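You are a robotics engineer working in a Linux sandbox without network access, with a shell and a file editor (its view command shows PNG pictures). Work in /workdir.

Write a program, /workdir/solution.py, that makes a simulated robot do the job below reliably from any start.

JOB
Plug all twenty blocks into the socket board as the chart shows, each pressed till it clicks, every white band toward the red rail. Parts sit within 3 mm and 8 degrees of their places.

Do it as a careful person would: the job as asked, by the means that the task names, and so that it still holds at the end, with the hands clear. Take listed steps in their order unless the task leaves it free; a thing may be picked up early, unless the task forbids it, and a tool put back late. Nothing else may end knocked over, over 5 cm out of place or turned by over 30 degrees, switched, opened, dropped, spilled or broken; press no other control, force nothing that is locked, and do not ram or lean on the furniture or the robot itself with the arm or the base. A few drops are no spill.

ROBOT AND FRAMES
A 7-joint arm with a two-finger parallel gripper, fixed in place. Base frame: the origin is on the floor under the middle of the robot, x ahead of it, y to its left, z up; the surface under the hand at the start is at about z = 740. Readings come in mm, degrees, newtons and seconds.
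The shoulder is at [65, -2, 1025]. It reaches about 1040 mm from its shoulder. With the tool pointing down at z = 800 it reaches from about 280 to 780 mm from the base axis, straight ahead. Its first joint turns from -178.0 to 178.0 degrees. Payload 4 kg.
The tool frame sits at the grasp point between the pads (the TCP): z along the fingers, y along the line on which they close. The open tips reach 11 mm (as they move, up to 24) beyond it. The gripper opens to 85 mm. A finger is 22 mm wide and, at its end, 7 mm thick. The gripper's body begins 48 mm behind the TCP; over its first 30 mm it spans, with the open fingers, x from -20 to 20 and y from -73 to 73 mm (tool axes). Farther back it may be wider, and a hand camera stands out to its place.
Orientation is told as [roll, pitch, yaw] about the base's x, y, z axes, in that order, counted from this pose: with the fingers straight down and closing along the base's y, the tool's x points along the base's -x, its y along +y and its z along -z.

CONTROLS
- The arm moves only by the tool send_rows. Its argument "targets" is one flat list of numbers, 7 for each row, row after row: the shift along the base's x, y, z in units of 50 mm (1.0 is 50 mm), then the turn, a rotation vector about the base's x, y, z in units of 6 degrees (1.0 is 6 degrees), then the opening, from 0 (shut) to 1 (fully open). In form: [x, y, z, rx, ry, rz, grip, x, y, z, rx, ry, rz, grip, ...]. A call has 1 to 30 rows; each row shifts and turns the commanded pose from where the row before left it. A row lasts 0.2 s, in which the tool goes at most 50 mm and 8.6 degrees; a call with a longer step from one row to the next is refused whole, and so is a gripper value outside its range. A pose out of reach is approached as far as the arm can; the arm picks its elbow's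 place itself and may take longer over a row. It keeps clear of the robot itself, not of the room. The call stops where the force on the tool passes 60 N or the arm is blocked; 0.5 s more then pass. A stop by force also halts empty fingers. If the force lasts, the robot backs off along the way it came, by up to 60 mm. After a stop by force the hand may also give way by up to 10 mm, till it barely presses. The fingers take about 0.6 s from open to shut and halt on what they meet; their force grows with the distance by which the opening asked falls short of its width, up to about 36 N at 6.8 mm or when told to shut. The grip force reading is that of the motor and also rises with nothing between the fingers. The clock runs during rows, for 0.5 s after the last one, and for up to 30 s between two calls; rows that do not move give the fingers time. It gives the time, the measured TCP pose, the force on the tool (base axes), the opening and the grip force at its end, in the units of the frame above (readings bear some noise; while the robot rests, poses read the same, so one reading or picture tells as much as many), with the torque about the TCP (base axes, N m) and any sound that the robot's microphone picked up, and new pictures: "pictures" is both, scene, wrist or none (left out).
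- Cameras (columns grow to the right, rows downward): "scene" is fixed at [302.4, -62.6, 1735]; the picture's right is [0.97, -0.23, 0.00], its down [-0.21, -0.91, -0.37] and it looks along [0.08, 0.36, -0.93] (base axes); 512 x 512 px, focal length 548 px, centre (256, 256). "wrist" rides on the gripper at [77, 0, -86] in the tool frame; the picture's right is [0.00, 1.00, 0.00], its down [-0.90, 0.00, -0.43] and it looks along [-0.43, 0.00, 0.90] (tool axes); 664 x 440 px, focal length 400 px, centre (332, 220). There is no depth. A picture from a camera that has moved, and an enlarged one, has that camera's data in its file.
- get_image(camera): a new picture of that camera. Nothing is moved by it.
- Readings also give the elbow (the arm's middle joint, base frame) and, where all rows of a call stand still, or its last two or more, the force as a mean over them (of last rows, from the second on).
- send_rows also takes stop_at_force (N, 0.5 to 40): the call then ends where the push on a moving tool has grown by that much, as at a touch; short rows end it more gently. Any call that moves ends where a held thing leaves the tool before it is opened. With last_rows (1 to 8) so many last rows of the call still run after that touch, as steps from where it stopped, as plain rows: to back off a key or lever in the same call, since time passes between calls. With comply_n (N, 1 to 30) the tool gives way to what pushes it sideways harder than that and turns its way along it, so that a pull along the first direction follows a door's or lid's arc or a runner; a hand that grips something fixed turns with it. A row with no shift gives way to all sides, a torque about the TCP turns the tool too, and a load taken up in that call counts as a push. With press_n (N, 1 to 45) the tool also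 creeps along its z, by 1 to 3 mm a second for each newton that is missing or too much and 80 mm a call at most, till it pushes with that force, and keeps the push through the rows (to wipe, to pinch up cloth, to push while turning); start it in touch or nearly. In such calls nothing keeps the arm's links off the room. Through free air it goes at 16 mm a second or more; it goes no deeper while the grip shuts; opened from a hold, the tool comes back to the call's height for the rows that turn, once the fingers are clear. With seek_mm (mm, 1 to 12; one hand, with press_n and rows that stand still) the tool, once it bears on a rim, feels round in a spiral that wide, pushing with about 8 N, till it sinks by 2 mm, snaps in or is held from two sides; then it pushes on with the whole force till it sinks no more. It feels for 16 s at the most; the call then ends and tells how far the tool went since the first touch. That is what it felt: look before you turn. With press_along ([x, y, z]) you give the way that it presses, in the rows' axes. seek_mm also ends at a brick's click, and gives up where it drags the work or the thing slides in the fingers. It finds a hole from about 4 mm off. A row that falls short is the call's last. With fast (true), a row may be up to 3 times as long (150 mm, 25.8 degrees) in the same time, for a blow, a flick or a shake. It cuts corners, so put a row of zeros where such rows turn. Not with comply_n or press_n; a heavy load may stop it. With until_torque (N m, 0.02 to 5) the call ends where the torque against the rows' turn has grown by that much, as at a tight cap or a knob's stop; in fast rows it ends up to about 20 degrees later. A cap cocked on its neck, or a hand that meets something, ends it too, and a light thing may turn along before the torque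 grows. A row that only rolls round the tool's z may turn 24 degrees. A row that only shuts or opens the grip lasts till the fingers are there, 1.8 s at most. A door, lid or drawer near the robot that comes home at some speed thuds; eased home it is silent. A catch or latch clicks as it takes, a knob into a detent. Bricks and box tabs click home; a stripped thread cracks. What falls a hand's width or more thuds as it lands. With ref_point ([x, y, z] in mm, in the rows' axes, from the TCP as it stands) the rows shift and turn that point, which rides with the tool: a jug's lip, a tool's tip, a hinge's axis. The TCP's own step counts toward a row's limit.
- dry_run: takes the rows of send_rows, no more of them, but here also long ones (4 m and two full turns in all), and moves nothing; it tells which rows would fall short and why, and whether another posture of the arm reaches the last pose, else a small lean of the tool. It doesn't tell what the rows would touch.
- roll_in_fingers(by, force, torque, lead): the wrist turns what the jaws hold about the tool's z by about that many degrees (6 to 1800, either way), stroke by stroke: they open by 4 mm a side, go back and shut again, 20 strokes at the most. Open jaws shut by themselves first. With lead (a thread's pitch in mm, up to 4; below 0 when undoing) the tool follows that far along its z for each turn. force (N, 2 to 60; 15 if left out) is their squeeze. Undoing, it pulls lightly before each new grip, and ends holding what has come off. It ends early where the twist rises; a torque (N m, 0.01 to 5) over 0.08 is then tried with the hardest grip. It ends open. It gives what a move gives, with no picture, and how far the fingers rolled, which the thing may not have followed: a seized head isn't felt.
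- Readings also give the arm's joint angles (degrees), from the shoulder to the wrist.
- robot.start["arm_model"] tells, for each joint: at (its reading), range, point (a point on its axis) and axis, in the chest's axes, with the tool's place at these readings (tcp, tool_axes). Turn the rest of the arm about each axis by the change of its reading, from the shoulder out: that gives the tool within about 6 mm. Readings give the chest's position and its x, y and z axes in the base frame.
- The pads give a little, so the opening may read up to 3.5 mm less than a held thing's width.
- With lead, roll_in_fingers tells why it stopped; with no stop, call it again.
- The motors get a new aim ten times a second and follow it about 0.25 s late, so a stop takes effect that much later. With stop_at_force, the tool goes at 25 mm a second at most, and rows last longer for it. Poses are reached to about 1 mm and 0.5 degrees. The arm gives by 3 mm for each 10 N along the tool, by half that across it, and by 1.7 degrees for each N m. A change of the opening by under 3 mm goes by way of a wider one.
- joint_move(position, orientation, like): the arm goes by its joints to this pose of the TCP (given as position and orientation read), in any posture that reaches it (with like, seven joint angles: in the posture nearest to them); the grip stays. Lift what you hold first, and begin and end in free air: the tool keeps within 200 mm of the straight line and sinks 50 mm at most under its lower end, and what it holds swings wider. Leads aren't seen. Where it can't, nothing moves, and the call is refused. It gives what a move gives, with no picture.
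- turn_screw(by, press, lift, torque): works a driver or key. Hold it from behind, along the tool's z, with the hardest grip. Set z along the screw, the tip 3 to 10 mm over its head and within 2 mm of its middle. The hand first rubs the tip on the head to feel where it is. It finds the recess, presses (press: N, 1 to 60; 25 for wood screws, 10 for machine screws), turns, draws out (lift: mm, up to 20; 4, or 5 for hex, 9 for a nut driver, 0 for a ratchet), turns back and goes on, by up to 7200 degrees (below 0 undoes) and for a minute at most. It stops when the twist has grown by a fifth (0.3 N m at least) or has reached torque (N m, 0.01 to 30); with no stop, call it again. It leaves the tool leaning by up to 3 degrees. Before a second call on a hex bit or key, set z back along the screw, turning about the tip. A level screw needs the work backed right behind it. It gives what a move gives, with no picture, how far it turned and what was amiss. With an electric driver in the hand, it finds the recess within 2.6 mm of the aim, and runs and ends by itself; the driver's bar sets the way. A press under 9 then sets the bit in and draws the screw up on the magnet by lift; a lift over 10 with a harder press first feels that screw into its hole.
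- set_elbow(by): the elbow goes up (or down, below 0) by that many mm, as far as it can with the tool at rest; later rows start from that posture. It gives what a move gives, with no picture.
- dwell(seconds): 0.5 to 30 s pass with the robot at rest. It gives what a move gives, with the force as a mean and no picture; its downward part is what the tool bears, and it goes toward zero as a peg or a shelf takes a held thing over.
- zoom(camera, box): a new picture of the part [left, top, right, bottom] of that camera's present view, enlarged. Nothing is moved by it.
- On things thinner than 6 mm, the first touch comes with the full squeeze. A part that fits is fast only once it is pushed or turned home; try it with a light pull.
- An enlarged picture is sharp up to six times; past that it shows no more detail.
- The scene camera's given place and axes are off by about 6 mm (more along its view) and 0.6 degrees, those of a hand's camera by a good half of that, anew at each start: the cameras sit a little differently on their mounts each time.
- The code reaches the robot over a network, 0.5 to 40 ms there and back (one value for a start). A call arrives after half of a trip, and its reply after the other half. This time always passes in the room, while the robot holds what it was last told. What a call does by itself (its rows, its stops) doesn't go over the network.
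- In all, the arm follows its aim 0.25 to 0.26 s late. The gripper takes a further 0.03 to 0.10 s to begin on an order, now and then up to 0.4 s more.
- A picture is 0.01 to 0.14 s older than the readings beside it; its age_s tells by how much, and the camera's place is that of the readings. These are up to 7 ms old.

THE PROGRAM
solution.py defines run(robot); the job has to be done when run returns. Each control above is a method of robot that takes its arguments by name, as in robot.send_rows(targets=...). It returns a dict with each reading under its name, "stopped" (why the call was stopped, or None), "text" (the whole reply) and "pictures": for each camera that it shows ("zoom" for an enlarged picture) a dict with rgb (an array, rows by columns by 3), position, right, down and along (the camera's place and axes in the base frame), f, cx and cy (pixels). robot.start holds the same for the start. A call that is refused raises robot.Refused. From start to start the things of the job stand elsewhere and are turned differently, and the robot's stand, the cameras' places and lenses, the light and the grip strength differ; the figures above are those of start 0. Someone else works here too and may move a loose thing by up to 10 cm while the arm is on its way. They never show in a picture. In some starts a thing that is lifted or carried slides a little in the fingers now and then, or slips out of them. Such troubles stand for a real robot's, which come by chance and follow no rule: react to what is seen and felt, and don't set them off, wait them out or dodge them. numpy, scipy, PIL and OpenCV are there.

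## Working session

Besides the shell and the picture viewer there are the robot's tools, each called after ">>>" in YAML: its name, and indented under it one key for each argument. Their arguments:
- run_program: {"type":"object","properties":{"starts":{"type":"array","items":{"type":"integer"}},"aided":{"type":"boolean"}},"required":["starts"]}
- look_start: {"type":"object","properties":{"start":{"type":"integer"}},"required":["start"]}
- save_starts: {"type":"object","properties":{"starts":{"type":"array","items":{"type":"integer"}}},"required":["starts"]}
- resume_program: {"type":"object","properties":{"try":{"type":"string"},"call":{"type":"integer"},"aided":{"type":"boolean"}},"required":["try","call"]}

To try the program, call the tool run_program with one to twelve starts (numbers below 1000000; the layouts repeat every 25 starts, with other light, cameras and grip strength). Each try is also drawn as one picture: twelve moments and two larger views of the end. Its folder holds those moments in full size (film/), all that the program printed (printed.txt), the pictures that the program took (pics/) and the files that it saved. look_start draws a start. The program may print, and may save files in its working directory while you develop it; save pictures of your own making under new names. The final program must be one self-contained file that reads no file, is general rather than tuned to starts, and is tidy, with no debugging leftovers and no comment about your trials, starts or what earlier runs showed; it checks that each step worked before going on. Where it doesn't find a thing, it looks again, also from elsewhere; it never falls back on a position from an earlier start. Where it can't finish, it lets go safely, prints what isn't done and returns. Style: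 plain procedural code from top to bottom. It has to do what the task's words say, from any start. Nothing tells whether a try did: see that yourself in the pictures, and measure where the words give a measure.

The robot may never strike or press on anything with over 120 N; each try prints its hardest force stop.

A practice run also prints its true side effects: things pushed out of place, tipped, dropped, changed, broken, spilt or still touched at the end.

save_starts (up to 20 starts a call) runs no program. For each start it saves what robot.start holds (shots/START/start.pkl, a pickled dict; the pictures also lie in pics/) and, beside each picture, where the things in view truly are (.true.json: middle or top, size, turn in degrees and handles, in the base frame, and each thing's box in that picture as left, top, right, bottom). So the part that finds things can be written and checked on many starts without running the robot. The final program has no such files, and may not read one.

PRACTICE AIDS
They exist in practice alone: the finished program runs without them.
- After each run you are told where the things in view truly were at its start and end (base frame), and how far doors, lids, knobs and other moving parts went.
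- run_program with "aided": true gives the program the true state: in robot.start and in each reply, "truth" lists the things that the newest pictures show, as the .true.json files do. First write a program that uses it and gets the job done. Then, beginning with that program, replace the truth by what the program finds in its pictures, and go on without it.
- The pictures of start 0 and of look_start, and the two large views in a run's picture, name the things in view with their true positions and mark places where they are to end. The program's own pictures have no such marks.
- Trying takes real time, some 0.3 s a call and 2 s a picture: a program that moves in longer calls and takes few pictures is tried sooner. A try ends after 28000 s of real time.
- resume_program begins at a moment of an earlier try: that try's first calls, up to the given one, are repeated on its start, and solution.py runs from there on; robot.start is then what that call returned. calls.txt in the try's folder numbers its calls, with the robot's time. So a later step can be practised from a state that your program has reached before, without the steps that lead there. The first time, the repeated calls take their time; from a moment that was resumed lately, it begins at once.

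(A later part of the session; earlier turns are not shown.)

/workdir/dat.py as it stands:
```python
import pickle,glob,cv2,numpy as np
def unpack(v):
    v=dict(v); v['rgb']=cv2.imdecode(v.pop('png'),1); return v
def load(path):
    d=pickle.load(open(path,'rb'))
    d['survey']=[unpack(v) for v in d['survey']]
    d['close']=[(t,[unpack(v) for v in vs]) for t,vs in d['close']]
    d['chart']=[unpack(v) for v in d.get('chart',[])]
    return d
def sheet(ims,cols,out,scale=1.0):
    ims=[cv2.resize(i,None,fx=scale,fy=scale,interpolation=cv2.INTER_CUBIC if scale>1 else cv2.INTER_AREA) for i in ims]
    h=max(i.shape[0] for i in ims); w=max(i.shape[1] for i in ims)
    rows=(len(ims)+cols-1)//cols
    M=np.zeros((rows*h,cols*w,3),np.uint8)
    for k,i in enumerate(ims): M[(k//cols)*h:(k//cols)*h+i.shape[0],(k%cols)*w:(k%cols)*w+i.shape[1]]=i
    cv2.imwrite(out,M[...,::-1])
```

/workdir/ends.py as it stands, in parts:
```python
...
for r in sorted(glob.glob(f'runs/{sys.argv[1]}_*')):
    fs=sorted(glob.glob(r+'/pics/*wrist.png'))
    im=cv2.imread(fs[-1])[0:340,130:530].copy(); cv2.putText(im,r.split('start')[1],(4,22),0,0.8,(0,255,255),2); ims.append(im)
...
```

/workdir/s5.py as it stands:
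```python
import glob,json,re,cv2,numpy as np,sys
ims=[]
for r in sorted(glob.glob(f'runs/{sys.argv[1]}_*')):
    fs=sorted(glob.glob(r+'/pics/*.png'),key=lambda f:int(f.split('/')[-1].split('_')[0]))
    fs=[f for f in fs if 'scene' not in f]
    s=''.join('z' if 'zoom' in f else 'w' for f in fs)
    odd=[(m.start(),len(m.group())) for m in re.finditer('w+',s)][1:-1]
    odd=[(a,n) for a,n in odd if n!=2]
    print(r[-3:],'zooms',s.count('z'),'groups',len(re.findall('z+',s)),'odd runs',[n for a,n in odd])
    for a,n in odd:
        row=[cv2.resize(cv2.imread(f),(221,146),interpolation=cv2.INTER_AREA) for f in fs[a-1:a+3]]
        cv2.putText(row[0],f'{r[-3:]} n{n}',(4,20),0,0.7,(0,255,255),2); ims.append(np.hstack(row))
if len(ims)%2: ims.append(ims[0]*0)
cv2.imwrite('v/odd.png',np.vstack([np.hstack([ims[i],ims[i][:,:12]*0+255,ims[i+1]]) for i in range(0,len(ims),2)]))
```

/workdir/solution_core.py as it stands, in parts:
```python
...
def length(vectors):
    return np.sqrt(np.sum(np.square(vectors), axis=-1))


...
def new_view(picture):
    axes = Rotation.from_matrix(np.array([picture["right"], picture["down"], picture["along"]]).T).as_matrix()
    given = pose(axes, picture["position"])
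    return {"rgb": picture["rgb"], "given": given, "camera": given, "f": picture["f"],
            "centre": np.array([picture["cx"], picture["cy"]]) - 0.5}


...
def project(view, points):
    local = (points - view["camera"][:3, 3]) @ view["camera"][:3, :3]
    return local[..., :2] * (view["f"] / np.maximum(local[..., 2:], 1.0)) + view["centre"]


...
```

View /workdir/v/odd.png

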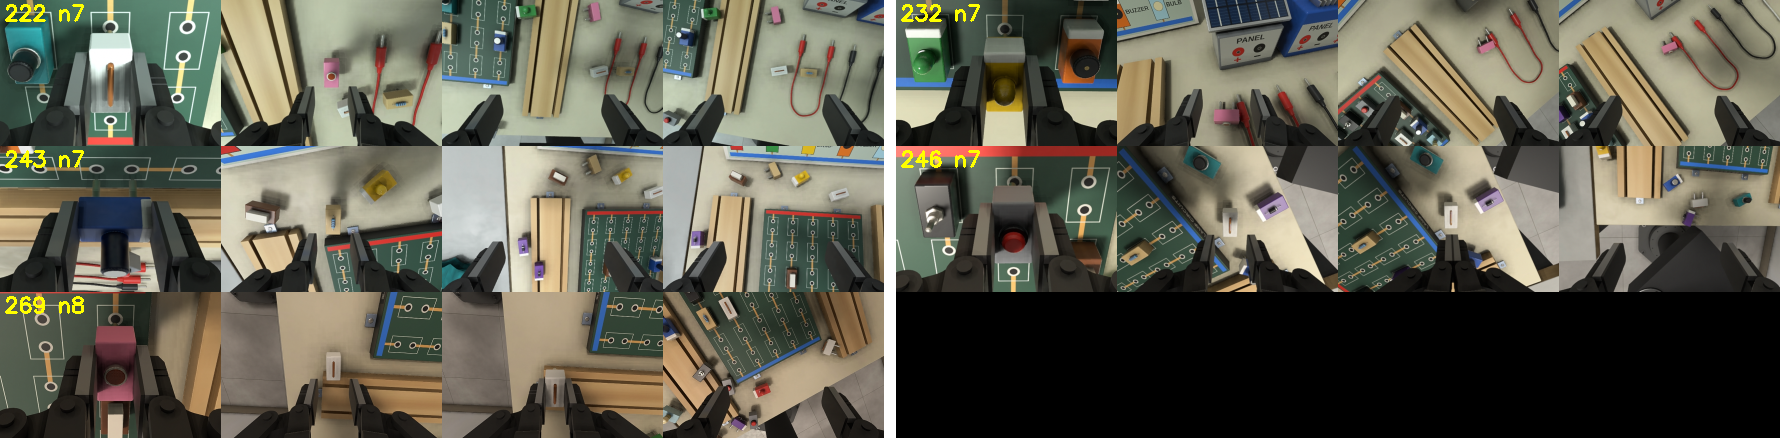

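>>> run_program:
  starts: [226,227,228,229,230,233,234,235,236,238,239,240]

```text
start 226: the program ran to its end; ended at 927 s after 425 calls; force stops 0; side effects: none; picture: runs/024_start226/film.png
truly, at the start (base frame, mm): toggle block middle [384.0, 159.0, 763.0], turned -108.0 degrees; resistor block middle [615.0, 66.0, 758.0], turned 111.0 degrees; diode block middle [290.0, 240.0, 758.0], turned 176.0 degrees; red lamp block middle [703.0, 228.0, 761.0], turned -116.0 degrees; push button block middle [535.0, 17.0, 759.0], turned 146.0 degrees; link block middle [553.0, 247.0, 757.0], turned -21.0 degrees; power resistor block middle [193.0, 301.0, 760.0], turned 170.0 degrees; green lamp block middle [620.0, 183.0, 763.0], turned -120.0 degrees; toggle block middle [190.0, 426.0, 763.0], turned -129.0 degrees; dimmer block middle [359.0, 219.0, 762.0], turned 12.0 degrees; resistor block middle [639.0, 119.0, 758.0], turned 160.0 degrees; yellow lamp block middle [152.0, 360.0, 761.0], turned -130.0 degrees; push button block middle [765.0, 236.0, 759.0], turned 39.0 degrees; diode block middle [520.0, 199.0, 760.0], turned 124.0 degrees; link block middle [491.0, 39.0, 757.0], turned -141.0 degrees; buzzer block middle [490.0, 506.0, 760.0], turned 71.0 degrees
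truly, at the end (base frame, mm): toggle block middle [460.0, 445.0, 768.0], turned 135.0 degrees; resistor block middle [425.0, 409.0, 763.0], turned 135.0 degrees; diode block middle [390.0, 374.0, 763.0], turned -45.0 degrees; red lamp block middle [354.0, 339.0, 766.0], turned -45.0 degrees; push button block middle [490.0, 415.0, 764.0], turned 135.0 degrees; link block middle [479.0, 285.0, 763.0], turned -45.0 degrees; power resistor block middle [544.0, 291.0, 765.0], turned 135.0 degrees; green lamp block middle [384.0, 309.0, 766.0], turned -45.0 degrees; toggle block middle [520.0, 385.0, 768.0], turned 135.0 degrees; dimmer block middle [484.0, 350.0, 767.0], turned -45.0 degrees; resistor block middle [449.0, 315.0, 763.0], turned -45.0 degrees; yellow lamp block middle [414.0, 279.0, 766.0], turned -45.0 degrees; push button block middle [549.0, 356.0, 764.0], turned 135.0 degrees; diode block middle [514.0, 320.0, 763.0], turned -45.0 degrees; link block middle [455.0, 380.0, 763.0], turned 135.0 degrees; buzzer block middle [443.0, 250.0, 765.0], turned -45.0 degrees

start 227: the program ran to its end; ended at 1181 s after 618 calls; force stops 0; side effects: none; picture: runs/024_start227/film.png
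truly, at the start (base frame, mm): toggle block middle [310.0, 363.0, 749.0], turned 175.0 degrees; resistor block middle [561.0, 120.0, 758.0], turned 84.0 degrees; diode block middle [434.0, 728.0, 758.0], turned -41.0 degrees; red lamp block middle [476.0, 119.0, 761.0], turned -71.0 degrees; push button block middle [391.0, 231.0, 759.0], turned 130.0 degrees; link block middle [665.0, 193.0, 757.0], turned -64.0 degrees; power resistor block middle [159.0, 439.0, 760.0], turned -175.0 degrees; green lamp block middle [675.0, 107.0, 761.0], turned 118.0 degrees; toggle block middle [214.0, 497.0, 763.0], turned 165.0 degrees; dimmer block middle [353.0, 302.0, 749.0], turned -10.0 degrees; resistor block middle [717.0, 419.0, 756.0], turned -144.0 degrees; yellow lamp block middle [191.0, 372.0, 761.0], turned 90.0 degrees; push button block middle [343.0, 248.0, 759.0], turned 168.0 degrees; diode block middle [274.0, 351.0, 758.0], turned 43.0 degrees; link block middle [565.0, 528.0, 757.0], turned 66.0 degrees; buzzer block middle [614.0, 449.0, 760.0], turned -117.0 degrees
truly, at the end (base frame, mm): toggle block middle [460.0, 515.0, 768.0], turned -45.0 degrees; resistor block middle [449.0, 385.0, 763.0], turned 135.0 degrees; diode block middle [514.0, 391.0, 763.0], turned -45.0 degrees; red lamp block middle [354.0, 409.0, 766.0], turned -45.0 degrees; push button block middle [490.0, 486.0, 764.0], turned 135.0 degrees; link block middle [455.0, 450.0, 763.0], turned -44.0 degrees; power resistor block middle [419.0, 415.0, 765.0], turned 135.0 degrees; green lamp block middle [384.0, 380.0, 766.0], turned -45.0 degrees; toggle block middle [520.0, 456.0, 768.0], turned 135.0 degrees; dimmer block middle [484.0, 421.0, 767.0], turned 135.0 degrees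; resistor block middle [425.0, 480.0, 763.0], turned -45.0 degrees; yellow lamp block middle [414.0, 350.0, 766.0], turned -45.0 degrees; push button block middle [549.0, 426.0, 764.0], turned 135.0 degrees; diode block middle [390.0, 445.0, 763.0], turned -45.0 degrees; link block middle [479.0, 356.0, 763.0], turned 135.0 degrees; buzzer block middle [443.0, 320.0, 765.0], turned -45.0 degrees

start 228: the program ran to its end; ended at 894 s after 420 calls; force stops 0; side effects: none; picture: runs/024_start228/film.png
truly, at the start (base frame, mm): toggle block middle [607.0, 403.0, 763.0], turned 67.0 degrees; resistor block middle [551.0, 148.0, 758.0], turned 29.0 degrees; diode block middle [273.0, 498.0, 760.0], turned 135.0 degrees; red lamp block middle [241.0, 268.0, 761.0], turned -144.0 degrees; push button block middle [613.0, 156.0, 759.0], turned 138.0 degrees; link block middle [808.0, 337.0, 757.0], turned -130.0 degrees; power resistor block middle [530.0, 502.0, 760.0], turned 41.0 degrees; green lamp block middle [449.0, 80.0, 761.0], turned 15.0 degrees; toggle block middle [289.0, 241.0, 763.0], turned -72.0 degrees; dimmer block middle [152.0, 373.0, 762.0], turned -175.0 degrees; resistor block middle [656.0, 71.0, 758.0], turned 97.0 degrees; yellow lamp block middle [292.0, 597.0, 761.0], turned 63.0 degrees; push button block middle [430.0, 151.0, 761.0], turned -45.0 degrees; diode block middle [329.0, 212.0, 758.0], turned 107.0 degrees; link block middle [459.0, 566.0, 757.0], turned -39.0 degrees; buzzer block middle [358.0, 465.0, 760.0], turned 145.0 degrees
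truly, at the end (base frame, mm): toggle block middle [425.0, 480.0, 768.0], turned -46.0 degrees; resistor block middle [390.0, 445.0, 763.0], turned 135.0 degrees; diode block middle [354.0, 409.0, 763.0], turned -45.0 degrees; red lamp block middle [319.0, 374.0, 766.0], turned -45.0 degrees; push button block middle [455.0, 450.0, 764.0], turned 135.0 degrees; link block middle [443.0, 320.0, 763.0], turned -45.0 degrees; power resistor block middle [384.0, 380.0, 765.0], turned 135.0 degrees; green lamp block middle [349.0, 344.0, 766.0], turned -45.0 degrees; toggle block middle [484.0, 421.0, 768.0], turned 135.0 degrees; dimmer block middle [449.0, 385.0, 767.0], turned -45.0 degrees; resistor block middle [414.0, 350.0, 763.0], turned 135.0 degrees; yellow lamp block middle [378.0, 315.0, 766.0], turned -45.0 degrees; push button block middle [514.0, 391.0, 764.0], turned 135.0 degrees; diode block middle [479.0, 356.0, 763.0], turned -44.0 degrees; link block middle [419.0, 415.0, 763.0], turned -45.0 degrees; buzzer block middle [408.0, 285.0, 765.0], turned -45.0 degrees

start 229: the program ran to its end; ended at 1505 s after 799 calls; force stops 0; side effects: none; picture: runs/024_start229/film.png
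truly, at the start (base frame, mm): toggle block middle [376.0, 149.0, 763.0], turned -119.0 degrees; resistor block middle [871.0, 258.0, 758.0], turned -103.0 degrees; diode block middle [347.0, 510.0, 758.0], turned -132.0 degrees; red lamp block middle [550.0, -46.0, 761.0], turned 74.0 degrees; push button block middle [681.0, 332.0, 759.0], turned 162.0 degrees; link block middle [741.0, 158.0, 757.0], turned -142.0 degrees; power resistor block middle [198.0, 300.0, 760.0], turned 50.0 degrees; green lamp block middle [383.0, 194.0, 749.0], turned 156.0 degrees; toggle block middle [294.0, 226.0, 763.0], turned 117.0 degrees; dimmer block middle [434.0, 116.0, 762.0], turned -2.0 degrees; resistor block middle [667.0, 28.0, 758.0], turned -37.0 degrees; yellow lamp block middle [338.0, 275.0, 749.0], turned -67.0 degrees; push button block middle [546.0, 460.0, 759.0], turned -75.0 degrees; diode block middle [363.0, 232.0, 749.0], turned 3.0 degrees; link block middle [620.0, 1.0, 757.0], turned -84.0 degrees; buzzer block middle [426.0, 436.0, 762.0], turned -45.0 degrees
truly, at the end (base frame, mm): toggle block middle [555.0, 350.0, 768.0], turned -45.0 degrees; resistor block middle [919.0, 296.0, 749.0], turned -150.0 degrees; diode block middle [425.0, 339.0, 763.0], turned -46.0 degrees; red lamp block middle [390.0, 303.0, 766.0], turned -45.0 degrees; push button block middle [585.0, 320.0, 764.0], turned 134.0 degrees; link block middle [514.0, 250.0, 763.0], turned -45.0 degrees; power resistor block middle [455.0, 309.0, 765.0], turned 135.0 degrees; green lamp block middle [419.0, 274.0, 766.0], turned -45.0 degrees; toggle block middle [496.0, 409.0, 768.0], turned 135.0 degrees; dimmer block middle [520.0, 315.0, 767.0], turned 135.0 degrees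; resistor block middle [460.0, 374.0, 763.0], turned 135.0 degrees; yellow lamp block middle [449.0, 244.0, 766.0], turned -46.0 degrees; push button block middle [525.0, 380.0, 764.0], turned 135.0 degrees; diode block middle [549.0, 285.0, 763.0], turned -46.0 degrees; link block middle [490.0, 344.0, 763.0], turned -45.0 degrees; buzzer block middle [479.0, 214.0, 765.0], turned -45.0 degrees
Not done: these blocks are not plugged in: resistor

start 230: the program ran to its end; ended at 1229 s after 565 calls; force stops 0; side effects: none; picture: runs/024_start230/film.png
truly, at the start (base frame, mm): toggle block middle [739.0, 159.0, 763.0], turned 75.0 degrees; resistor block middle [556.0, -17.0, 758.0], turned -56.0 degrees; diode block middle [306.0, 178.0, 756.0], turned 153.0 degrees; red lamp block middle [414.0, 68.0, 761.0], turned 167.0 degrees; push button block middle [282.0, 191.0, 759.0], turned 89.0 degrees; link block middle [672.0, 78.0, 757.0], turned -98.0 degrees; power resistor block middle [329.0, 132.0, 760.0], turned 162.0 degrees; green lamp block middle [551.0, 177.0, 754.0], turned 133.0 degrees; toggle block middle [155.0, 289.0, 763.0], turned -36.0 degrees; dimmer block middle [255.0, 397.0, 762.0], turned 32.0 degrees; resistor block middle [615.0, 2.0, 758.0], turned 139.0 degrees; yellow lamp block middle [228.0, 366.0, 749.0], turned 8.0 degrees; push button block middle [583.0, 362.0, 759.0], turned -169.0 degrees; diode block middle [334.0, 299.0, 749.0], turned -45.0 degrees; link block middle [632.0, 56.0, 757.0], turned 45.0 degrees; buzzer block middle [382.0, 118.0, 760.0], turned 110.0 degrees
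truly, at the end (base frame, mm): toggle block middle [460.0, 374.0, 768.0], turned -45.0 degrees; resistor block middle [449.0, 244.0, 763.0], turned 135.0 degrees; diode block middle [390.0, 303.0, 763.0], turned -45.0 degrees; red lamp block middle [354.0, 268.0, 766.0], turned -45.0 degrees; push button block middle [490.0, 344.0, 764.0], turned 134.0 degrees; link block middle [479.0, 214.0, 763.0], turned -45.0 degrees; power resistor block middle [544.0, 220.0, 765.0], turned -45.0 degrees; green lamp block middle [384.0, 238.0, 766.0], turned -46.0 degrees; toggle block middle [520.0, 315.0, 768.0], turned -45.0 degrees; dimmer block middle [484.0, 279.0, 767.0], turned 135.0 degrees; resistor block middle [425.0, 339.0, 763.0], turned 135.0 degrees; yellow lamp block middle [414.0, 209.0, 766.0], turned -45.0 degrees; push button block middle [549.0, 285.0, 764.0], turned 135.0 degrees; diode block middle [514.0, 250.0, 763.0], turned -45.0 degrees; link block middle [455.0, 309.0, 763.0], turned 135.0 degrees; buzzer block middle [443.0, 179.0, 765.0], turned -45.0 degrees

start 233: the program ran to its end; ended at 1083 s after 532 calls; force stops 0; side effects: none; picture: runs/024_start233/film.png
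truly, at the start (base frame, mm): toggle block middle [352.0, 216.0, 763.0], turned 52.0 degrees; resistor block middle [402.0, 187.0, 758.0], turned -149.0 degrees; diode block middle [339.0, 617.0, 749.0], turned 14.0 degrees; red lamp block middle [630.0, 92.0, 761.0], turned -90.0 degrees; push button block middle [420.0, 238.0, 759.0], turned -147.0 degrees; link block middle [741.0, 208.0, 749.0], turned 148.0 degrees; power resistor block middle [212.0, 421.0, 760.0], turned 70.0 degrees; green lamp block middle [554.0, 41.0, 761.0], turned -140.0 degrees; toggle block middle [376.0, 288.0, 763.0], turned -108.0 degrees; dimmer block middle [482.0, 660.0, 762.0], turned -59.0 degrees; resistor block middle [460.0, 224.0, 749.0], turned -78.0 degrees; yellow lamp block middle [298.0, 508.0, 761.0], turned -3.0 degrees; push button block middle [721.0, 246.0, 749.0], turned 134.0 degrees; diode block middle [282.0, 296.0, 758.0], turned 52.0 degrees; link block middle [674.0, 378.0, 757.0], turned -79.0 degrees; buzzer block middle [499.0, 576.0, 761.0], turned 112.0 degrees
truly, at the end (base frame, mm): toggle block middle [496.0, 480.0, 768.0], turned -45.0 degrees; resistor block middle [460.0, 445.0, 763.0], turned 135.0 degrees; diode block middle [549.0, 356.0, 763.0], turned -45.0 degrees; red lamp block middle [390.0, 374.0, 766.0], turned -45.0 degrees; push button block middle [585.0, 391.0, 764.0], turned 135.0 degrees; link block middle [490.0, 415.0, 763.0], turned 135.0 degrees; power resistor block middle [579.0, 326.0, 765.0], turned 135.0 degrees; green lamp block middle [419.0, 344.0, 766.0], turned -45.0 degrees; toggle block middle [555.0, 421.0, 768.0], turned 135.0 degrees; dimmer block middle [520.0, 385.0, 767.0], turned 135.0 degrees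; resistor block middle [484.0, 350.0, 763.0], turned -45.0 degrees; yellow lamp block middle [449.0, 315.0, 766.0], turned -45.0 degrees; push button block middle [525.0, 450.0, 764.0], turned 135.0 degrees; diode block middle [425.0, 409.0, 763.0], turned -45.0 degrees; link block middle [514.0, 320.0, 763.0], turned 135.0 degrees; buzzer block middle [479.0, 285.0, 765.0], turned -45.0 degrees

start 234: the program ran to its end; ended at 1043 s after 506 calls; force stops 0; side effects: none; picture: runs/024_start234/film.png
truly, at the start (base frame, mm): toggle block middle [547.0, 535.0, 763.0], turned 66.0 degrees; resistor block middle [621.0, 436.0, 758.0], turned 107.0 degrees; diode block middle [304.0, 502.0, 759.0], turned 46.0 degrees; red lamp block middle [477.0, 178.0, 749.0], turned 26.0 degrees; push button block middle [558.0, 45.0, 759.0], turned 52.0 degrees; link block middle [626.0, 327.0, 757.0], turned 134.0 degrees; power resistor block middle [393.0, 605.0, 760.0], turned -172.0 degrees; green lamp block middle [710.0, 195.0, 761.0], turned 51.0 degrees; toggle block middle [261.0, 310.0, 763.0], turned 166.0 degrees; dimmer block middle [212.0, 390.0, 762.0], turned 54.0 degrees; resistor block middle [658.0, 157.0, 758.0], turned 32.0 degrees; yellow lamp block middle [470.0, 651.0, 761.0], turned -45.0 degrees; push button block middle [408.0, 211.0, 759.0], turned 124.0 degrees; diode block middle [356.0, 247.0, 758.0], turned -61.0 degrees; link block middle [598.0, 95.0, 757.0], turned 116.0 degrees; buzzer block middle [585.0, 500.0, 760.0], turned 122.0 degrees
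truly, at the end (base frame, mm): toggle block middle [555.0, 421.0, 768.0], turned 135.0 degrees; resistor block middle [484.0, 350.0, 763.0], turned 135.0 degrees; diode block middle [549.0, 356.0, 763.0], turned -45.0 degrees; red lamp block middle [390.0, 374.0, 766.0], turned -45.0 degrees; push button block middle [525.0, 450.0, 764.0], turned 134.0 degrees; link block middle [490.0, 415.0, 763.0], turned -45.0 degrees; power resistor block middle [579.0, 326.0, 765.0], turned 136.0 degrees; green lamp block middle [419.0, 344.0, 766.0], turned -45.0 degrees; toggle block middle [496.0, 480.0, 768.0], turned -45.0 degrees; dimmer block middle [520.0, 385.0, 767.0], turned 135.0 degrees; resistor block middle [460.0, 445.0, 763.0], turned -45.0 degrees; yellow lamp block middle [449.0, 315.0, 766.0], turned -45.0 degrees; push button block middle [585.0, 391.0, 764.0], turned 135.0 degrees; diode block middle [425.0, 409.0, 763.0], turned -45.0 degrees; link block middle [514.0, 320.0, 763.0], turned 135.0 degrees; buzzer block middle [479.0, 285.0, 765.0], turned -46.0 degrees

start 235: the program ran to its end; ended at 1188 s after 600 calls; force stops 0; side effects: none; picture: runs/024_start235/film.png
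truly, at the start (base frame, mm): toggle block middle [294.0, 249.0, 763.0], turned 20.0 degrees; resistor block middle [674.0, 186.0, 758.0], turned -57.0 degrees; diode block middle [148.0, 338.0, 758.0], turned 49.0 degrees; red lamp block middle [436.0, 100.0, 761.0], turned 33.0 degrees; push button block middle [551.0, 73.0, 759.0], turned -48.0 degrees; link block middle [630.0, 388.0, 757.0], turned -91.0 degrees; power resistor block middle [369.0, 405.0, 753.0], turned -45.0 degrees; green lamp block middle [759.0, 310.0, 761.0], turned 148.0 degrees; toggle block middle [336.0, 214.0, 763.0], turned -108.0 degrees; dimmer block middle [279.0, 312.0, 762.0], turned 42.0 degrees; resistor block middle [616.0, 109.0, 758.0], turned -145.0 degrees; yellow lamp block middle [439.0, 610.0, 749.0], turned 1.0 degrees; push button block middle [598.0, 434.0, 759.0], turned 176.0 degrees; diode block middle [392.0, 128.0, 758.0], turned -69.0 degrees; link block middle [749.0, 210.0, 757.0], turned 178.0 degrees; buzzer block middle [391.0, 472.0, 762.0], turned -45.0 degrees
truly, at the end (base frame, mm): toggle block middle [520.0, 385.0, 768.0], turned 136.0 degrees; resistor block middle [449.0, 315.0, 763.0], turned -45.0 degrees; diode block middle [390.0, 374.0, 763.0], turned -45.0 degrees; red lamp block middle [354.0, 339.0, 766.0], turned -45.0 degrees; push button block middle [549.0, 356.0, 764.0], turned -45.0 degrees; link block middle [455.0, 380.0, 763.0], turned 136.0 degrees; power resistor block middle [544.0, 291.0, 765.0], turned -45.0 degrees; green lamp block middle [384.0, 309.0, 766.0], turned -45.0 degrees; toggle block middle [460.0, 445.0, 768.0], turned 135.0 degrees; dimmer block middle [484.0, 350.0, 767.0], turned 135.0 degrees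; resistor block middle [425.0, 409.0, 763.0], turned 135.0 degrees; yellow lamp block middle [414.0, 279.0, 766.0], turned -45.0 degrees; push button block middle [490.0, 415.0, 764.0], turned 135.0 degrees; diode block middle [514.0, 320.0, 763.0], turned -45.0 degrees; link block middle [479.0, 285.0, 763.0], turned -46.0 degrees; buzzer block middle [443.0, 250.0, 765.0], turned -45.0 degrees

start 236: the program ran to its end; ended at 1020 s after 516 calls; force stops 0; side effects: none; picture: runs/024_start236/film.png
truly, at the start (base frame, mm): toggle block middle [635.0, 10.0, 763.0], turned -172.0 degrees; resistor block middle [816.0, 287.0, 758.0], turned 132.0 degrees; diode block middle [370.0, 78.0, 758.0], turned -94.0 degrees; red lamp block middle [325.0, 178.0, 761.0], turned -85.0 degrees; push button block middle [695.0, 84.0, 749.0], turned -155.0 degrees; link block middle [602.0, -30.0, 757.0], turned 131.0 degrees; power resistor block middle [528.0, 388.0, 760.0], turned -28.0 degrees; green lamp block middle [419.0, 12.0, 749.0], turned -37.0 degrees; toggle block middle [273.0, 213.0, 763.0], turned 168.0 degrees; dimmer block middle [626.0, 291.0, 762.0], turned -71.0 degrees; resistor block middle [765.0, 214.0, 758.0], turned -149.0 degrees; yellow lamp block middle [209.0, 354.0, 761.0], turned 48.0 degrees; push button block middle [612.0, 369.0, 759.0], turned -53.0 degrees; diode block middle [249.0, 381.0, 758.0], turned -51.0 degrees; link block middle [525.0, -37.0, 757.0], turned -158.0 degrees; buzzer block middle [285.0, 431.0, 749.0], turned 4.0 degrees
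truly, at the end (base frame, mm): toggle block middle [460.0, 374.0, 768.0], turned -45.0 degrees; resistor block middle [425.0, 339.0, 763.0], turned 135.0 degrees; diode block middle [390.0, 303.0, 763.0], turned -45.0 degrees; red lamp block middle [354.0, 268.0, 766.0], turned -45.0 degrees; push button block middle [490.0, 344.0, 764.0], turned 135.0 degrees; link block middle [479.0, 214.0, 763.0], turned 135.0 degrees; power resistor block middle [419.0, 274.0, 765.0], turned 135.0 degrees; green lamp block middle [384.0, 238.0, 766.0], turned -45.0 degrees; toggle block middle [520.0, 315.0, 768.0], turned -45.0 degrees; dimmer block middle [484.0, 279.0, 767.0], turned -46.0 degrees; resistor block middle [449.0, 244.0, 763.0], turned 136.0 degrees; yellow lamp block middle [414.0, 209.0, 766.0], turned -45.0 degrees; push button block middle [549.0, 285.0, 764.0], turned -45.0 degrees; diode block middle [514.0, 250.0, 763.0], turned -45.0 degrees; link block middle [455.0, 309.0, 763.0], turned -45.0 degrees; buzzer block middle [443.0, 179.0, 765.0], turned -45.0 degrees

start 238: the program ran to its end; ended at 1286 s after 657 calls; force stops 0; side effects: none; picture: runs/024_start238/film.png
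truly, at the start (base frame, mm): toggle block middle [426.0, 139.0, 763.0], turned -164.0 degrees; resistor block middle [707.0, 90.0, 758.0], turned 53.0 degrees; diode block middle [363.0, 511.0, 749.0], turned -30.0 degrees; red lamp block middle [482.0, 180.0, 761.0], turned -36.0 degrees; push button block middle [792.0, 203.0, 759.0], turned -84.0 degrees; link block middle [876.0, 384.0, 757.0], turned 125.0 degrees; power resistor block middle [221.0, 392.0, 749.0], turned -37.0 degrees; green lamp block middle [658.0, 47.0, 761.0], turned 76.0 degrees; toggle block middle [377.0, 240.0, 763.0], turned -68.0 degrees; dimmer block middle [644.0, 433.0, 762.0], turned 70.0 degrees; resistor block middle [502.0, 71.0, 758.0], turned -27.0 degrees; yellow lamp block middle [516.0, 486.0, 762.0], turned 20.0 degrees; push button block middle [416.0, 381.0, 758.0], turned -70.0 degrees; diode block middle [363.0, 602.0, 749.0], turned -60.0 degrees; link block middle [433.0, 214.0, 757.0], turned -149.0 degrees; buzzer block middle [730.0, 363.0, 760.0], turned 66.0 degrees
truly, at the end (base frame, mm): toggle block middle [590.0, 385.0, 768.0], turned 135.0 degrees; resistor block middle [520.0, 315.0, 763.0], turned 135.0 degrees; diode block middle [460.0, 374.0, 763.0], turned -45.0 degrees; red lamp block middle [425.0, 339.0, 766.0], turned -45.0 degrees; push button block middle [620.0, 356.0, 764.0], turned -44.0 degrees; link block middle [549.0, 285.0, 763.0], turned 135.0 degrees; power resistor block middle [614.0, 291.0, 765.0], turned -45.0 degrees; green lamp block middle [455.0, 309.0, 766.0], turned -45.0 degrees; toggle block middle [531.0, 445.0, 768.0], turned -45.0 degrees; dimmer block middle [555.0, 350.0, 767.0], turned 134.0 degrees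; resistor block middle [496.0, 409.0, 763.0], turned -45.0 degrees; yellow lamp block middle [484.0, 279.0, 766.0], turned -45.0 degrees; push button block middle [561.0, 415.0, 764.0], turned -46.0 degrees; diode block middle [585.0, 320.0, 763.0], turned -45.0 degrees; link block middle [525.0, 380.0, 763.0], turned -45.0 degrees; buzzer block middle [514.0, 250.0, 765.0], turned -45.0 degrees

start 239: the program ran to its end; ended at 1118 s after 537 calls; force stops 0; side effects: none; picture: runs/024_start239/film.png
truly, at the start (base frame, mm): toggle block middle [675.0, 149.0, 763.0], turned 81.0 degrees; resistor block middle [425.0, 132.0, 758.0], turned 132.0 degrees; diode block middle [365.0, 532.0, 760.0], turned 49.0 degrees; red lamp block middle [363.0, 242.0, 761.0], turned -9.0 degrees; push button block middle [349.0, 155.0, 759.0], turned -41.0 degrees; link block middle [504.0, -13.0, 756.0], turned -93.0 degrees; power resistor block middle [286.0, 526.0, 760.0], turned -114.0 degrees; green lamp block middle [775.0, 280.0, 761.0], turned 107.0 degrees; toggle block middle [277.0, 259.0, 763.0], turned -132.0 degrees; dimmer block middle [557.0, 449.0, 762.0], turned 99.0 degrees; resistor block middle [402.0, 176.0, 758.0], turned -110.0 degrees; yellow lamp block middle [183.0, 379.0, 761.0], turned 128.0 degrees; push button block middle [722.0, 206.0, 759.0], turned 175.0 degrees; diode block middle [224.0, 268.0, 758.0], turned -38.0 degrees; link block middle [625.0, 91.0, 757.0], turned 118.0 degrees; buzzer block middle [379.0, 415.0, 756.0], turned -55.0 degrees
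truly, at the end (base frame, mm): toggle block middle [460.0, 445.0, 768.0], turned -44.0 degrees; resistor block middle [425.0, 409.0, 763.0], turned -45.0 degrees; diode block middle [390.0, 374.0, 763.0], turned -45.0 degrees; red lamp block middle [354.0, 339.0, 766.0], turned -45.0 degrees; push button block middle [490.0, 415.0, 764.0], turned 135.0 degrees; link block middle [455.0, 380.0, 763.0], turned 135.0 degrees; power resistor block middle [419.0, 344.0, 765.0], turned -45.0 degrees; green lamp block middle [384.0, 309.0, 766.0], turned -45.0 degrees; toggle block middle [520.0, 385.0, 768.0], turned 135.0 degrees; dimmer block middle [484.0, 350.0, 767.0], turned -45.0 degrees; resistor block middle [449.0, 315.0, 763.0], turned -45.0 degrees; yellow lamp block middle [414.0, 279.0, 766.0], turned -45.0 degrees; push button block middle [549.0, 356.0, 764.0], turned -45.0 degrees; diode block middle [514.0, 320.0, 763.0], turned -45.0 degrees; link block middle [479.0, 285.0, 763.0], turned 135.0 degrees; buzzer block middle [443.0, 250.0, 765.0], turned -46.0 degrees

start 240: the program ran to its end; ended at 986 s after 495 calls; force stops 0; side effects: none; picture: runs/024_start240/film.png
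truly, at the start (base frame, mm): toggle block middle [798.0, 204.0, 763.0], turned -71.0 degrees; resistor block middle [570.0, 373.0, 758.0], turned -64.0 degrees; diode block middle [283.0, 176.0, 749.0], turned -85.0 degrees; red lamp block middle [680.0, 81.0, 761.0], turned 169.0 degrees; push button block middle [602.0, 41.0, 759.0], turned 114.0 degrees; link block middle [498.0, -69.0, 757.0], turned -9.0 degrees; power resistor block middle [188.0, 325.0, 760.0], turned 0.0 degrees; green lamp block middle [737.0, 152.0, 761.0], turned -69.0 degrees; toggle block middle [230.0, 362.0, 763.0], turned 148.0 degrees; dimmer block middle [373.0, 520.0, 762.0], turned 142.0 degrees; resistor block middle [548.0, 168.0, 758.0], turned -103.0 degrees; yellow lamp block middle [354.0, 438.0, 763.0], turned -45.0 degrees; push button block middle [321.0, 189.0, 759.0], turned -124.0 degrees; diode block middle [498.0, 496.0, 756.0], turned -135.0 degrees; link block middle [642.0, 309.0, 757.0], turned -46.0 degrees; buzzer block middle [453.0, 423.0, 761.0], turned 21.0 degrees
truly, at the end (base frame, mm): toggle block middle [520.0, 315.0, 768.0], turned -45.0 degrees; resistor block middle [449.0, 244.0, 763.0], turned -46.0 degrees; diode block middle [514.0, 250.0, 763.0], turned -46.0 degrees; red lamp block middle [354.0, 268.0, 766.0], turned -45.0 degrees; push button block middle [549.0, 285.0, 764.0], turned -45.0 degrees; link block middle [479.0, 214.0, 763.0], turned -45.0 degrees; power resistor block middle [544.0, 220.0, 765.0], turned -45.0 degrees; green lamp block middle [384.0, 238.0, 766.0], turned -44.0 degrees; toggle block middle [460.0, 374.0, 768.0], turned 135.0 degrees; dimmer block middle [484.0, 279.0, 767.0], turned 135.0 degrees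; resistor block middle [425.0, 339.0, 763.0], turned 136.0 degrees; yellow lamp block middle [414.0, 209.0, 766.0], turned -45.0 degrees; push button block middle [490.0, 344.0, 764.0], turned -45.0 degrees; diode block middle [390.0, 303.0, 763.0], turned -45.0 degrees; link block middle [455.0, 309.0, 763.0], turned -45.0 degrees; buzzer block middle [443.0, 179.0, 765.0], turned -45.0 degrees
```

```bash
cd /workdir && md5sum solution.py && python s5.py 024 && python - <<'EOF'
import glob
fs=sorted(glob.glob('/workdir/runs/024_start229/pics/*.png'),key=lambda f:int(f.split('/')[-1].split('_')[0]))
print(' '.join(f.split('/')[-1].split('_')[0]+('z' if 'zoom' in f else '') for f in fs[45:]))
EOF
```

```text
f5f03b1dacc394076501f9034075eff8  solution.py
226 zooms 22 groups 20 odd runs []
227 zooms 27 groups 24 odd runs []
228 zooms 21 groups 20 odd runs []
229 zooms 29 groups 24 odd runs []
230 zooms 24 groups 24 odd runs [6]
233 zooms 23 groups 23 odd runs []
234 zooms 26 groups 23 odd runs []
235 zooms 26 groups 22 odd runs [7]
236 zooms 24 groups 23 odd runs []
238 zooms 30 groups 25 odd runs [8]
239 zooms 24 groups 24 odd runs []
240 zooms 22 groups 22 odd runs []
116 118 120 125 128 130 133 137 145 148z 162 168 179z 188 194 198z 208 218 221z 230 237 241z 248 256 259z 270 275 278z 286 291 295z 302 308 311z 316z 324 330 333z 340z 350 358 361z 370 376 379z 384z 393 398 401z 413 417 420z 431 435 438z 446 451 455z 465 472 475z 482z 492 498 504z 513 519 522z 530 535 538z 548 553 557z 567 573 576z 585 592 596z 608 614 617z 621z 632 634 637 639 642 644 646 648 650 652 654 656 658 660 662 664 666 668 670 672 674 676 678 680 683 685 687 689 693 700 705 707 709 711 715 717 719 721 724 726 728 730 732 734 736 738 740 742 744 746 748 750 752 754 756 758 760 762 764 767 769 771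 774 776 778 781 783 785 787 790 792 794 796 798 800 802 804 806 808 811 813 815 817 819 821 823 825 827 829 831 833 835 837 841 843 845 848 850 853 855
```

View /workdir/runs/024_start229/film.png

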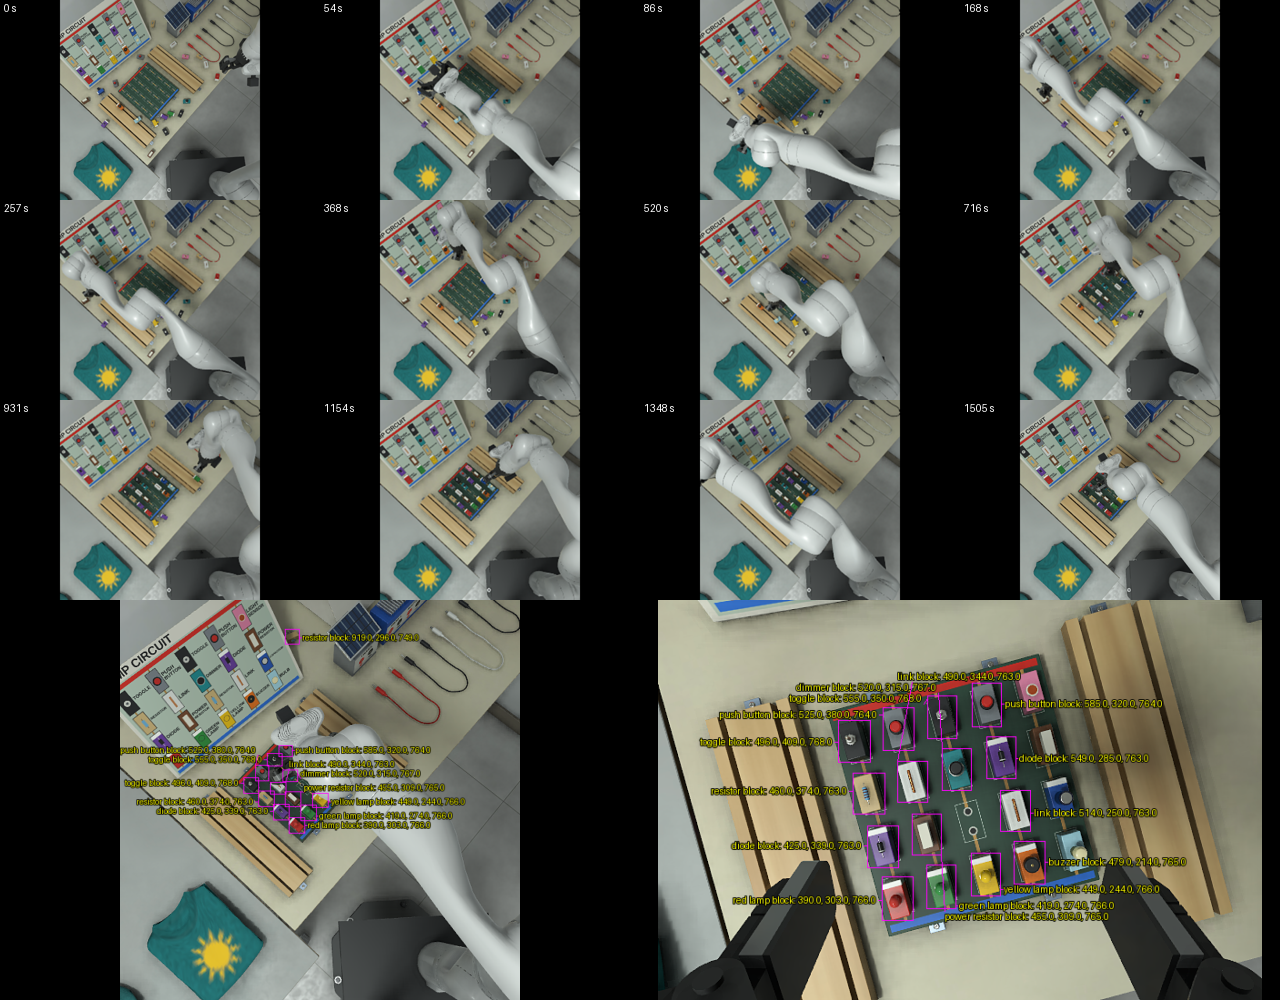

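```bash
cd /workdir && cat > s6.py <<'EOF'
from solution_core import *
from dat import *
import json,sys
r='runs/024_start229'
P=np.array([[871,258,763.],[919,296,749.]])
ims=[]
for f in sorted(glob.glob(r+'/pics/*wrist.png'),key=lambda f:int(f.split('/')[-1].split('_')[0])):
    n=int(f.split('/')[-1].split('_')[0]); j=json.load(open(f[:-3]+'json'))
    j['rgb']=cv2.imread(f)[...,::-1].copy(); v=new_view(j); px=project(v,P); c=px.mean(0)
    if (30<c[0]<634) and (20<c[1]<420) and ((P[0]-v['camera'][:3,3])@v['camera'][:3,2]>50):
        s=v['f']/length(P.mean(0)-v['camera'][:3,3]); z=220/(170*s)
        M=np.array([[z,0,110-z*c[0]],[0,z,110-z*c[1]]]); im=cv2.warpAffine(v['rgb'],M,(220,220),flags=cv2.INTER_CUBIC)
        cv2.putText(im,str(n),(3,16),0,0.55,(255,255,0),2); ims.append(im)
print(len(ims)); ims=ims[:14]+ims[14::3][:7]
sheet(ims,7,'v/h.png')
EOF
python s6.py; sed -n '578,596p' runs/024_start229/calls.txt | tr '\n' ';'
```

```text
32
578 1143.6 s send_rows;579 1149.4 s joint_move;580 1150.1 s send_rows;581 1153.7 s joint_move;582 1154.4 s send_rows;583 1155.7 s send_rows;584 1156.4 s send_rows;585 1160.4 s send_rows;586 1164.3 s joint_move;587 1165.1 s send_rows;588 1166.9 s joint_move;589 1167.6 s send_rows;590 1170.0 s joint_move;591 1170.8 s send_rows;592 1172.4 s joint_move;593 1173.1 s send_rows;594 1174.7 s joint_move;595 1175.5 s send_rows;596 1177.0 s send_rows;
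```

View /workdir/v/h.png

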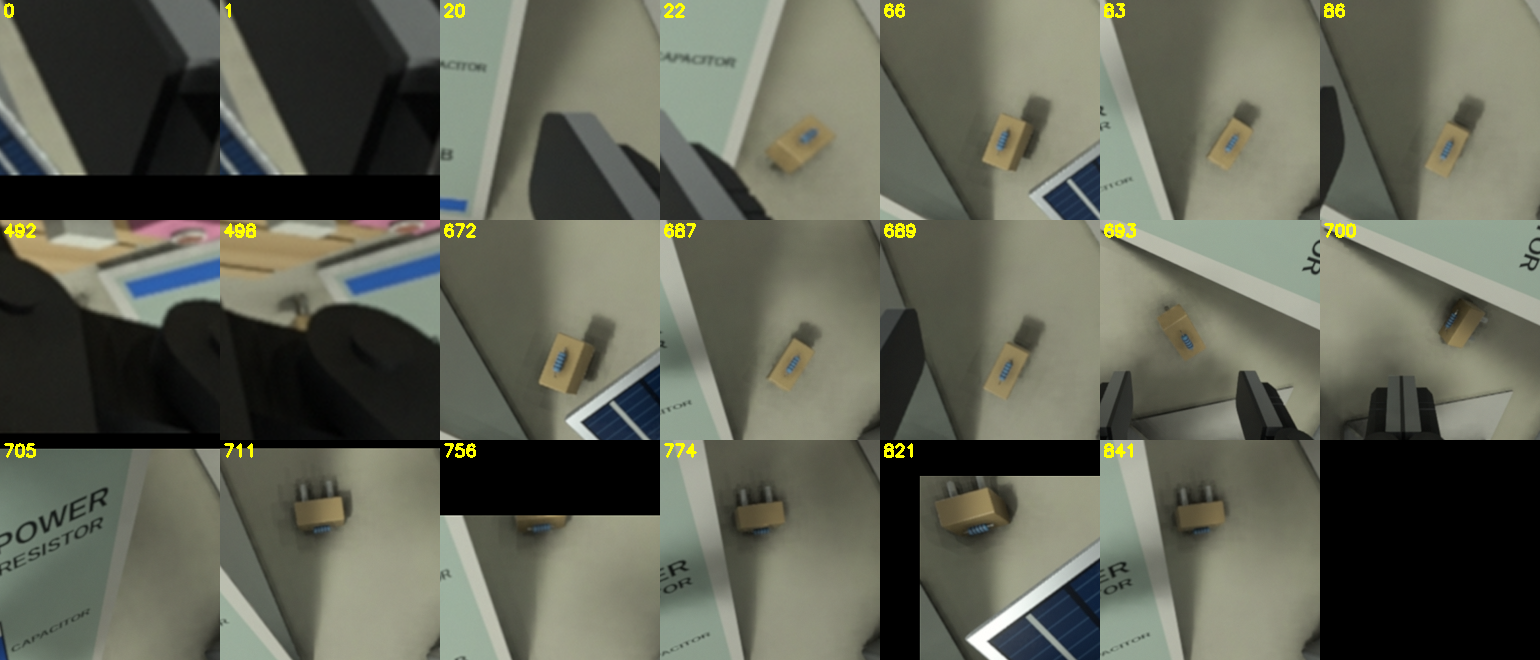

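```bash
cd /workdir && for r in runs/0*_start104 runs/0*_start129 runs/0*_start154 runs/022_start204; do echo $r; grep -A9 "^MOVE.* resistor \[2[89][0-9]\.[0-9]* *2[23]" $r/log.txt | grep -v "feel\|push" | cut -c1-150 | head -6; done; grep -h "^MOVE" runs/019_*/log.txt runs/02[012]_*/log.txt | grep -v " tw0 " | cut -c1-105 | sed 's/^MOVE [0-9]* //; s/  */ /g' | sort | head -40
```

```text
runs/011_start104
runs/018_start129
MOVE 26 resistor [288.1 233.4  23. ] t0 y122 c11.0/11.9 w18/49 tw31 26>23 cell 10 call 558 t 1016.1 real 814 cpu 97
      open 49.0 48.8 [-0.4  0.3 -0.2]
    refit resistor 1 [127] [-0.1 -0.3  0.  -0.  -0.   0.4] s0.85 p0.73 e0.60
      open 0.0 18.8 [ 0.6 -0.2  2.1]
    seen 128 [-7.1  0.3 -2.2  0.8 -1.7 -1.8] [0.87] (3, 3)
runs/020_start154
MOVE 25 resistor [288.  233.2  23. ] t0 y122 c12.1/12.6 w18/49 tw32 22>15 cell 10 call 529 t 1068.2 real 1389 cpu 171
      open 49.0 48.6 [0.5 0.4 0.8]
    refit resistor 1 [125] [-0.1  0.4 -0.  -0.   0.   0.1] s0.79 p0.77 e0.61
      open 0.0 19.0 [-0.2 -0.2  3.6]
    seen 126 [-1.   1.  -2.9  0.5 -4.  -0.7] [0.64] (3, 3)
    seen 127 [ 0.2 -0.1  0.1 -4.   0.  -0. ] [0.76] (0.7, 3)
runs/022_start204
MOVE 25 resistor [288.2 233.2  23. ] t0 y-58 c11.0/21.2 w18/49 tw34 26>22 cell None call 530 t 1045.4 real 1093 cpu 162
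      open 49.0 48.9 [ 0.  -0.7  0.4]
    refit resistor 1 [124] [-0.7 -0.1 -0.  -0.  -0.   1.2] s0.78 p0.71 e0.56
      open 0.0 18.3 [-0.   0.7  1.6]
    seen 125 [-8.5  0.2 -2.9  0.8 -3.9 -2.4] [0.88] (3, 3)
link [202.4 275.7 23. ] t0 y170 c11.1/13.7 w18/45 tw24 63>60 cell 5 call 563 t 1020.5 real 1319 
link [202.8 275.5 23. ] t0 y-10 c13.1/19.9 w18/49 tw26 56>52 cell None call 537 t 1042.5 real 10
link [250. 171. 23.] t0 y-89 c6.0/6.7 w18/37 tw7 23>22 cell 14 call 549 t 1053.3 real 1411 cpu 1
link [250.2 171.1 23. ] t0 y92 c6.1/6.8 w18/37 tw11 19>15 cell 14 call 500 t 983.6 real 1028 cpu
link [286.5 112.9 23. ] t0 y43 c9.4/10.0 w18/45 tw23 28>23 cell 5 call 497 t 1006.7 real 1071 cp
link [286.7 112.8 23. ] t0 y-137 c8.3/9.2 w18/45 tw19 26>22 cell 5 call 506 t 1020.5 real 1314 c
link [288.2 244.2 23. ] t0 y95 c7.7/8.0 w18/37 tw13 20>15 cell 14 call 511 t 959.6 real 987 cpu 
link [288.3 244.5 23. ] t0 y-85 c6.7/7.4 w18/37 tw13 26>22 cell 14 call 405 t 819.8 real 1133 cp
red lamp [283.6 175.1 23. ] t0 y160 c8.9/13.5 w34/53 tw10 18>15 cell 3 call 499 t 992.9 real 101
red lamp [283.7 175.3 23. ] t0 y160 c8.9/13.5 w34/53 tw9 18>15 cell 3 call 501 t 995.5 real 1222
resistor [288. 233.2 23. ] t0 y122 c12.1/12.6 w18/49 tw32 22>15 cell 10 call 529 t 1068.2 real 
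resistor [288.2 233.2 23. ] t0 y-58 c11.0/21.2 w18/49 tw34 26>22 cell None call 530 t 1045.4 rea
toggle [258.9 183.3 9. ] t90 y70 c10.4/20.9 w34/53 tw8 53>38 cell None call 625 t 1141.0 real 1
toggle [274.8 193.6 23. ] t0 y-27 c9.0/10.6 w18/41 tw20 49>45 cell 8 call 547 t 1022.7 real 1084
toggle [275.1 193.6 23. ] t0 y-27 c9.4/10.7 w18/37 tw19 49>45 cell 8 call 467 t 947.4 real 1310 
toggle [277.6 203. 23. ] t0 y-88 c7.0/7.7 w18/37 tw13 26>22 cell 8 call 604 t 1109.0 real 1126 
toggle [277.6 203. 23. ] t0 y91 c7.2/7.9 w18/37 tw9 24>23 cell 8 call 595 t 1138.4 real 1464 cp
```

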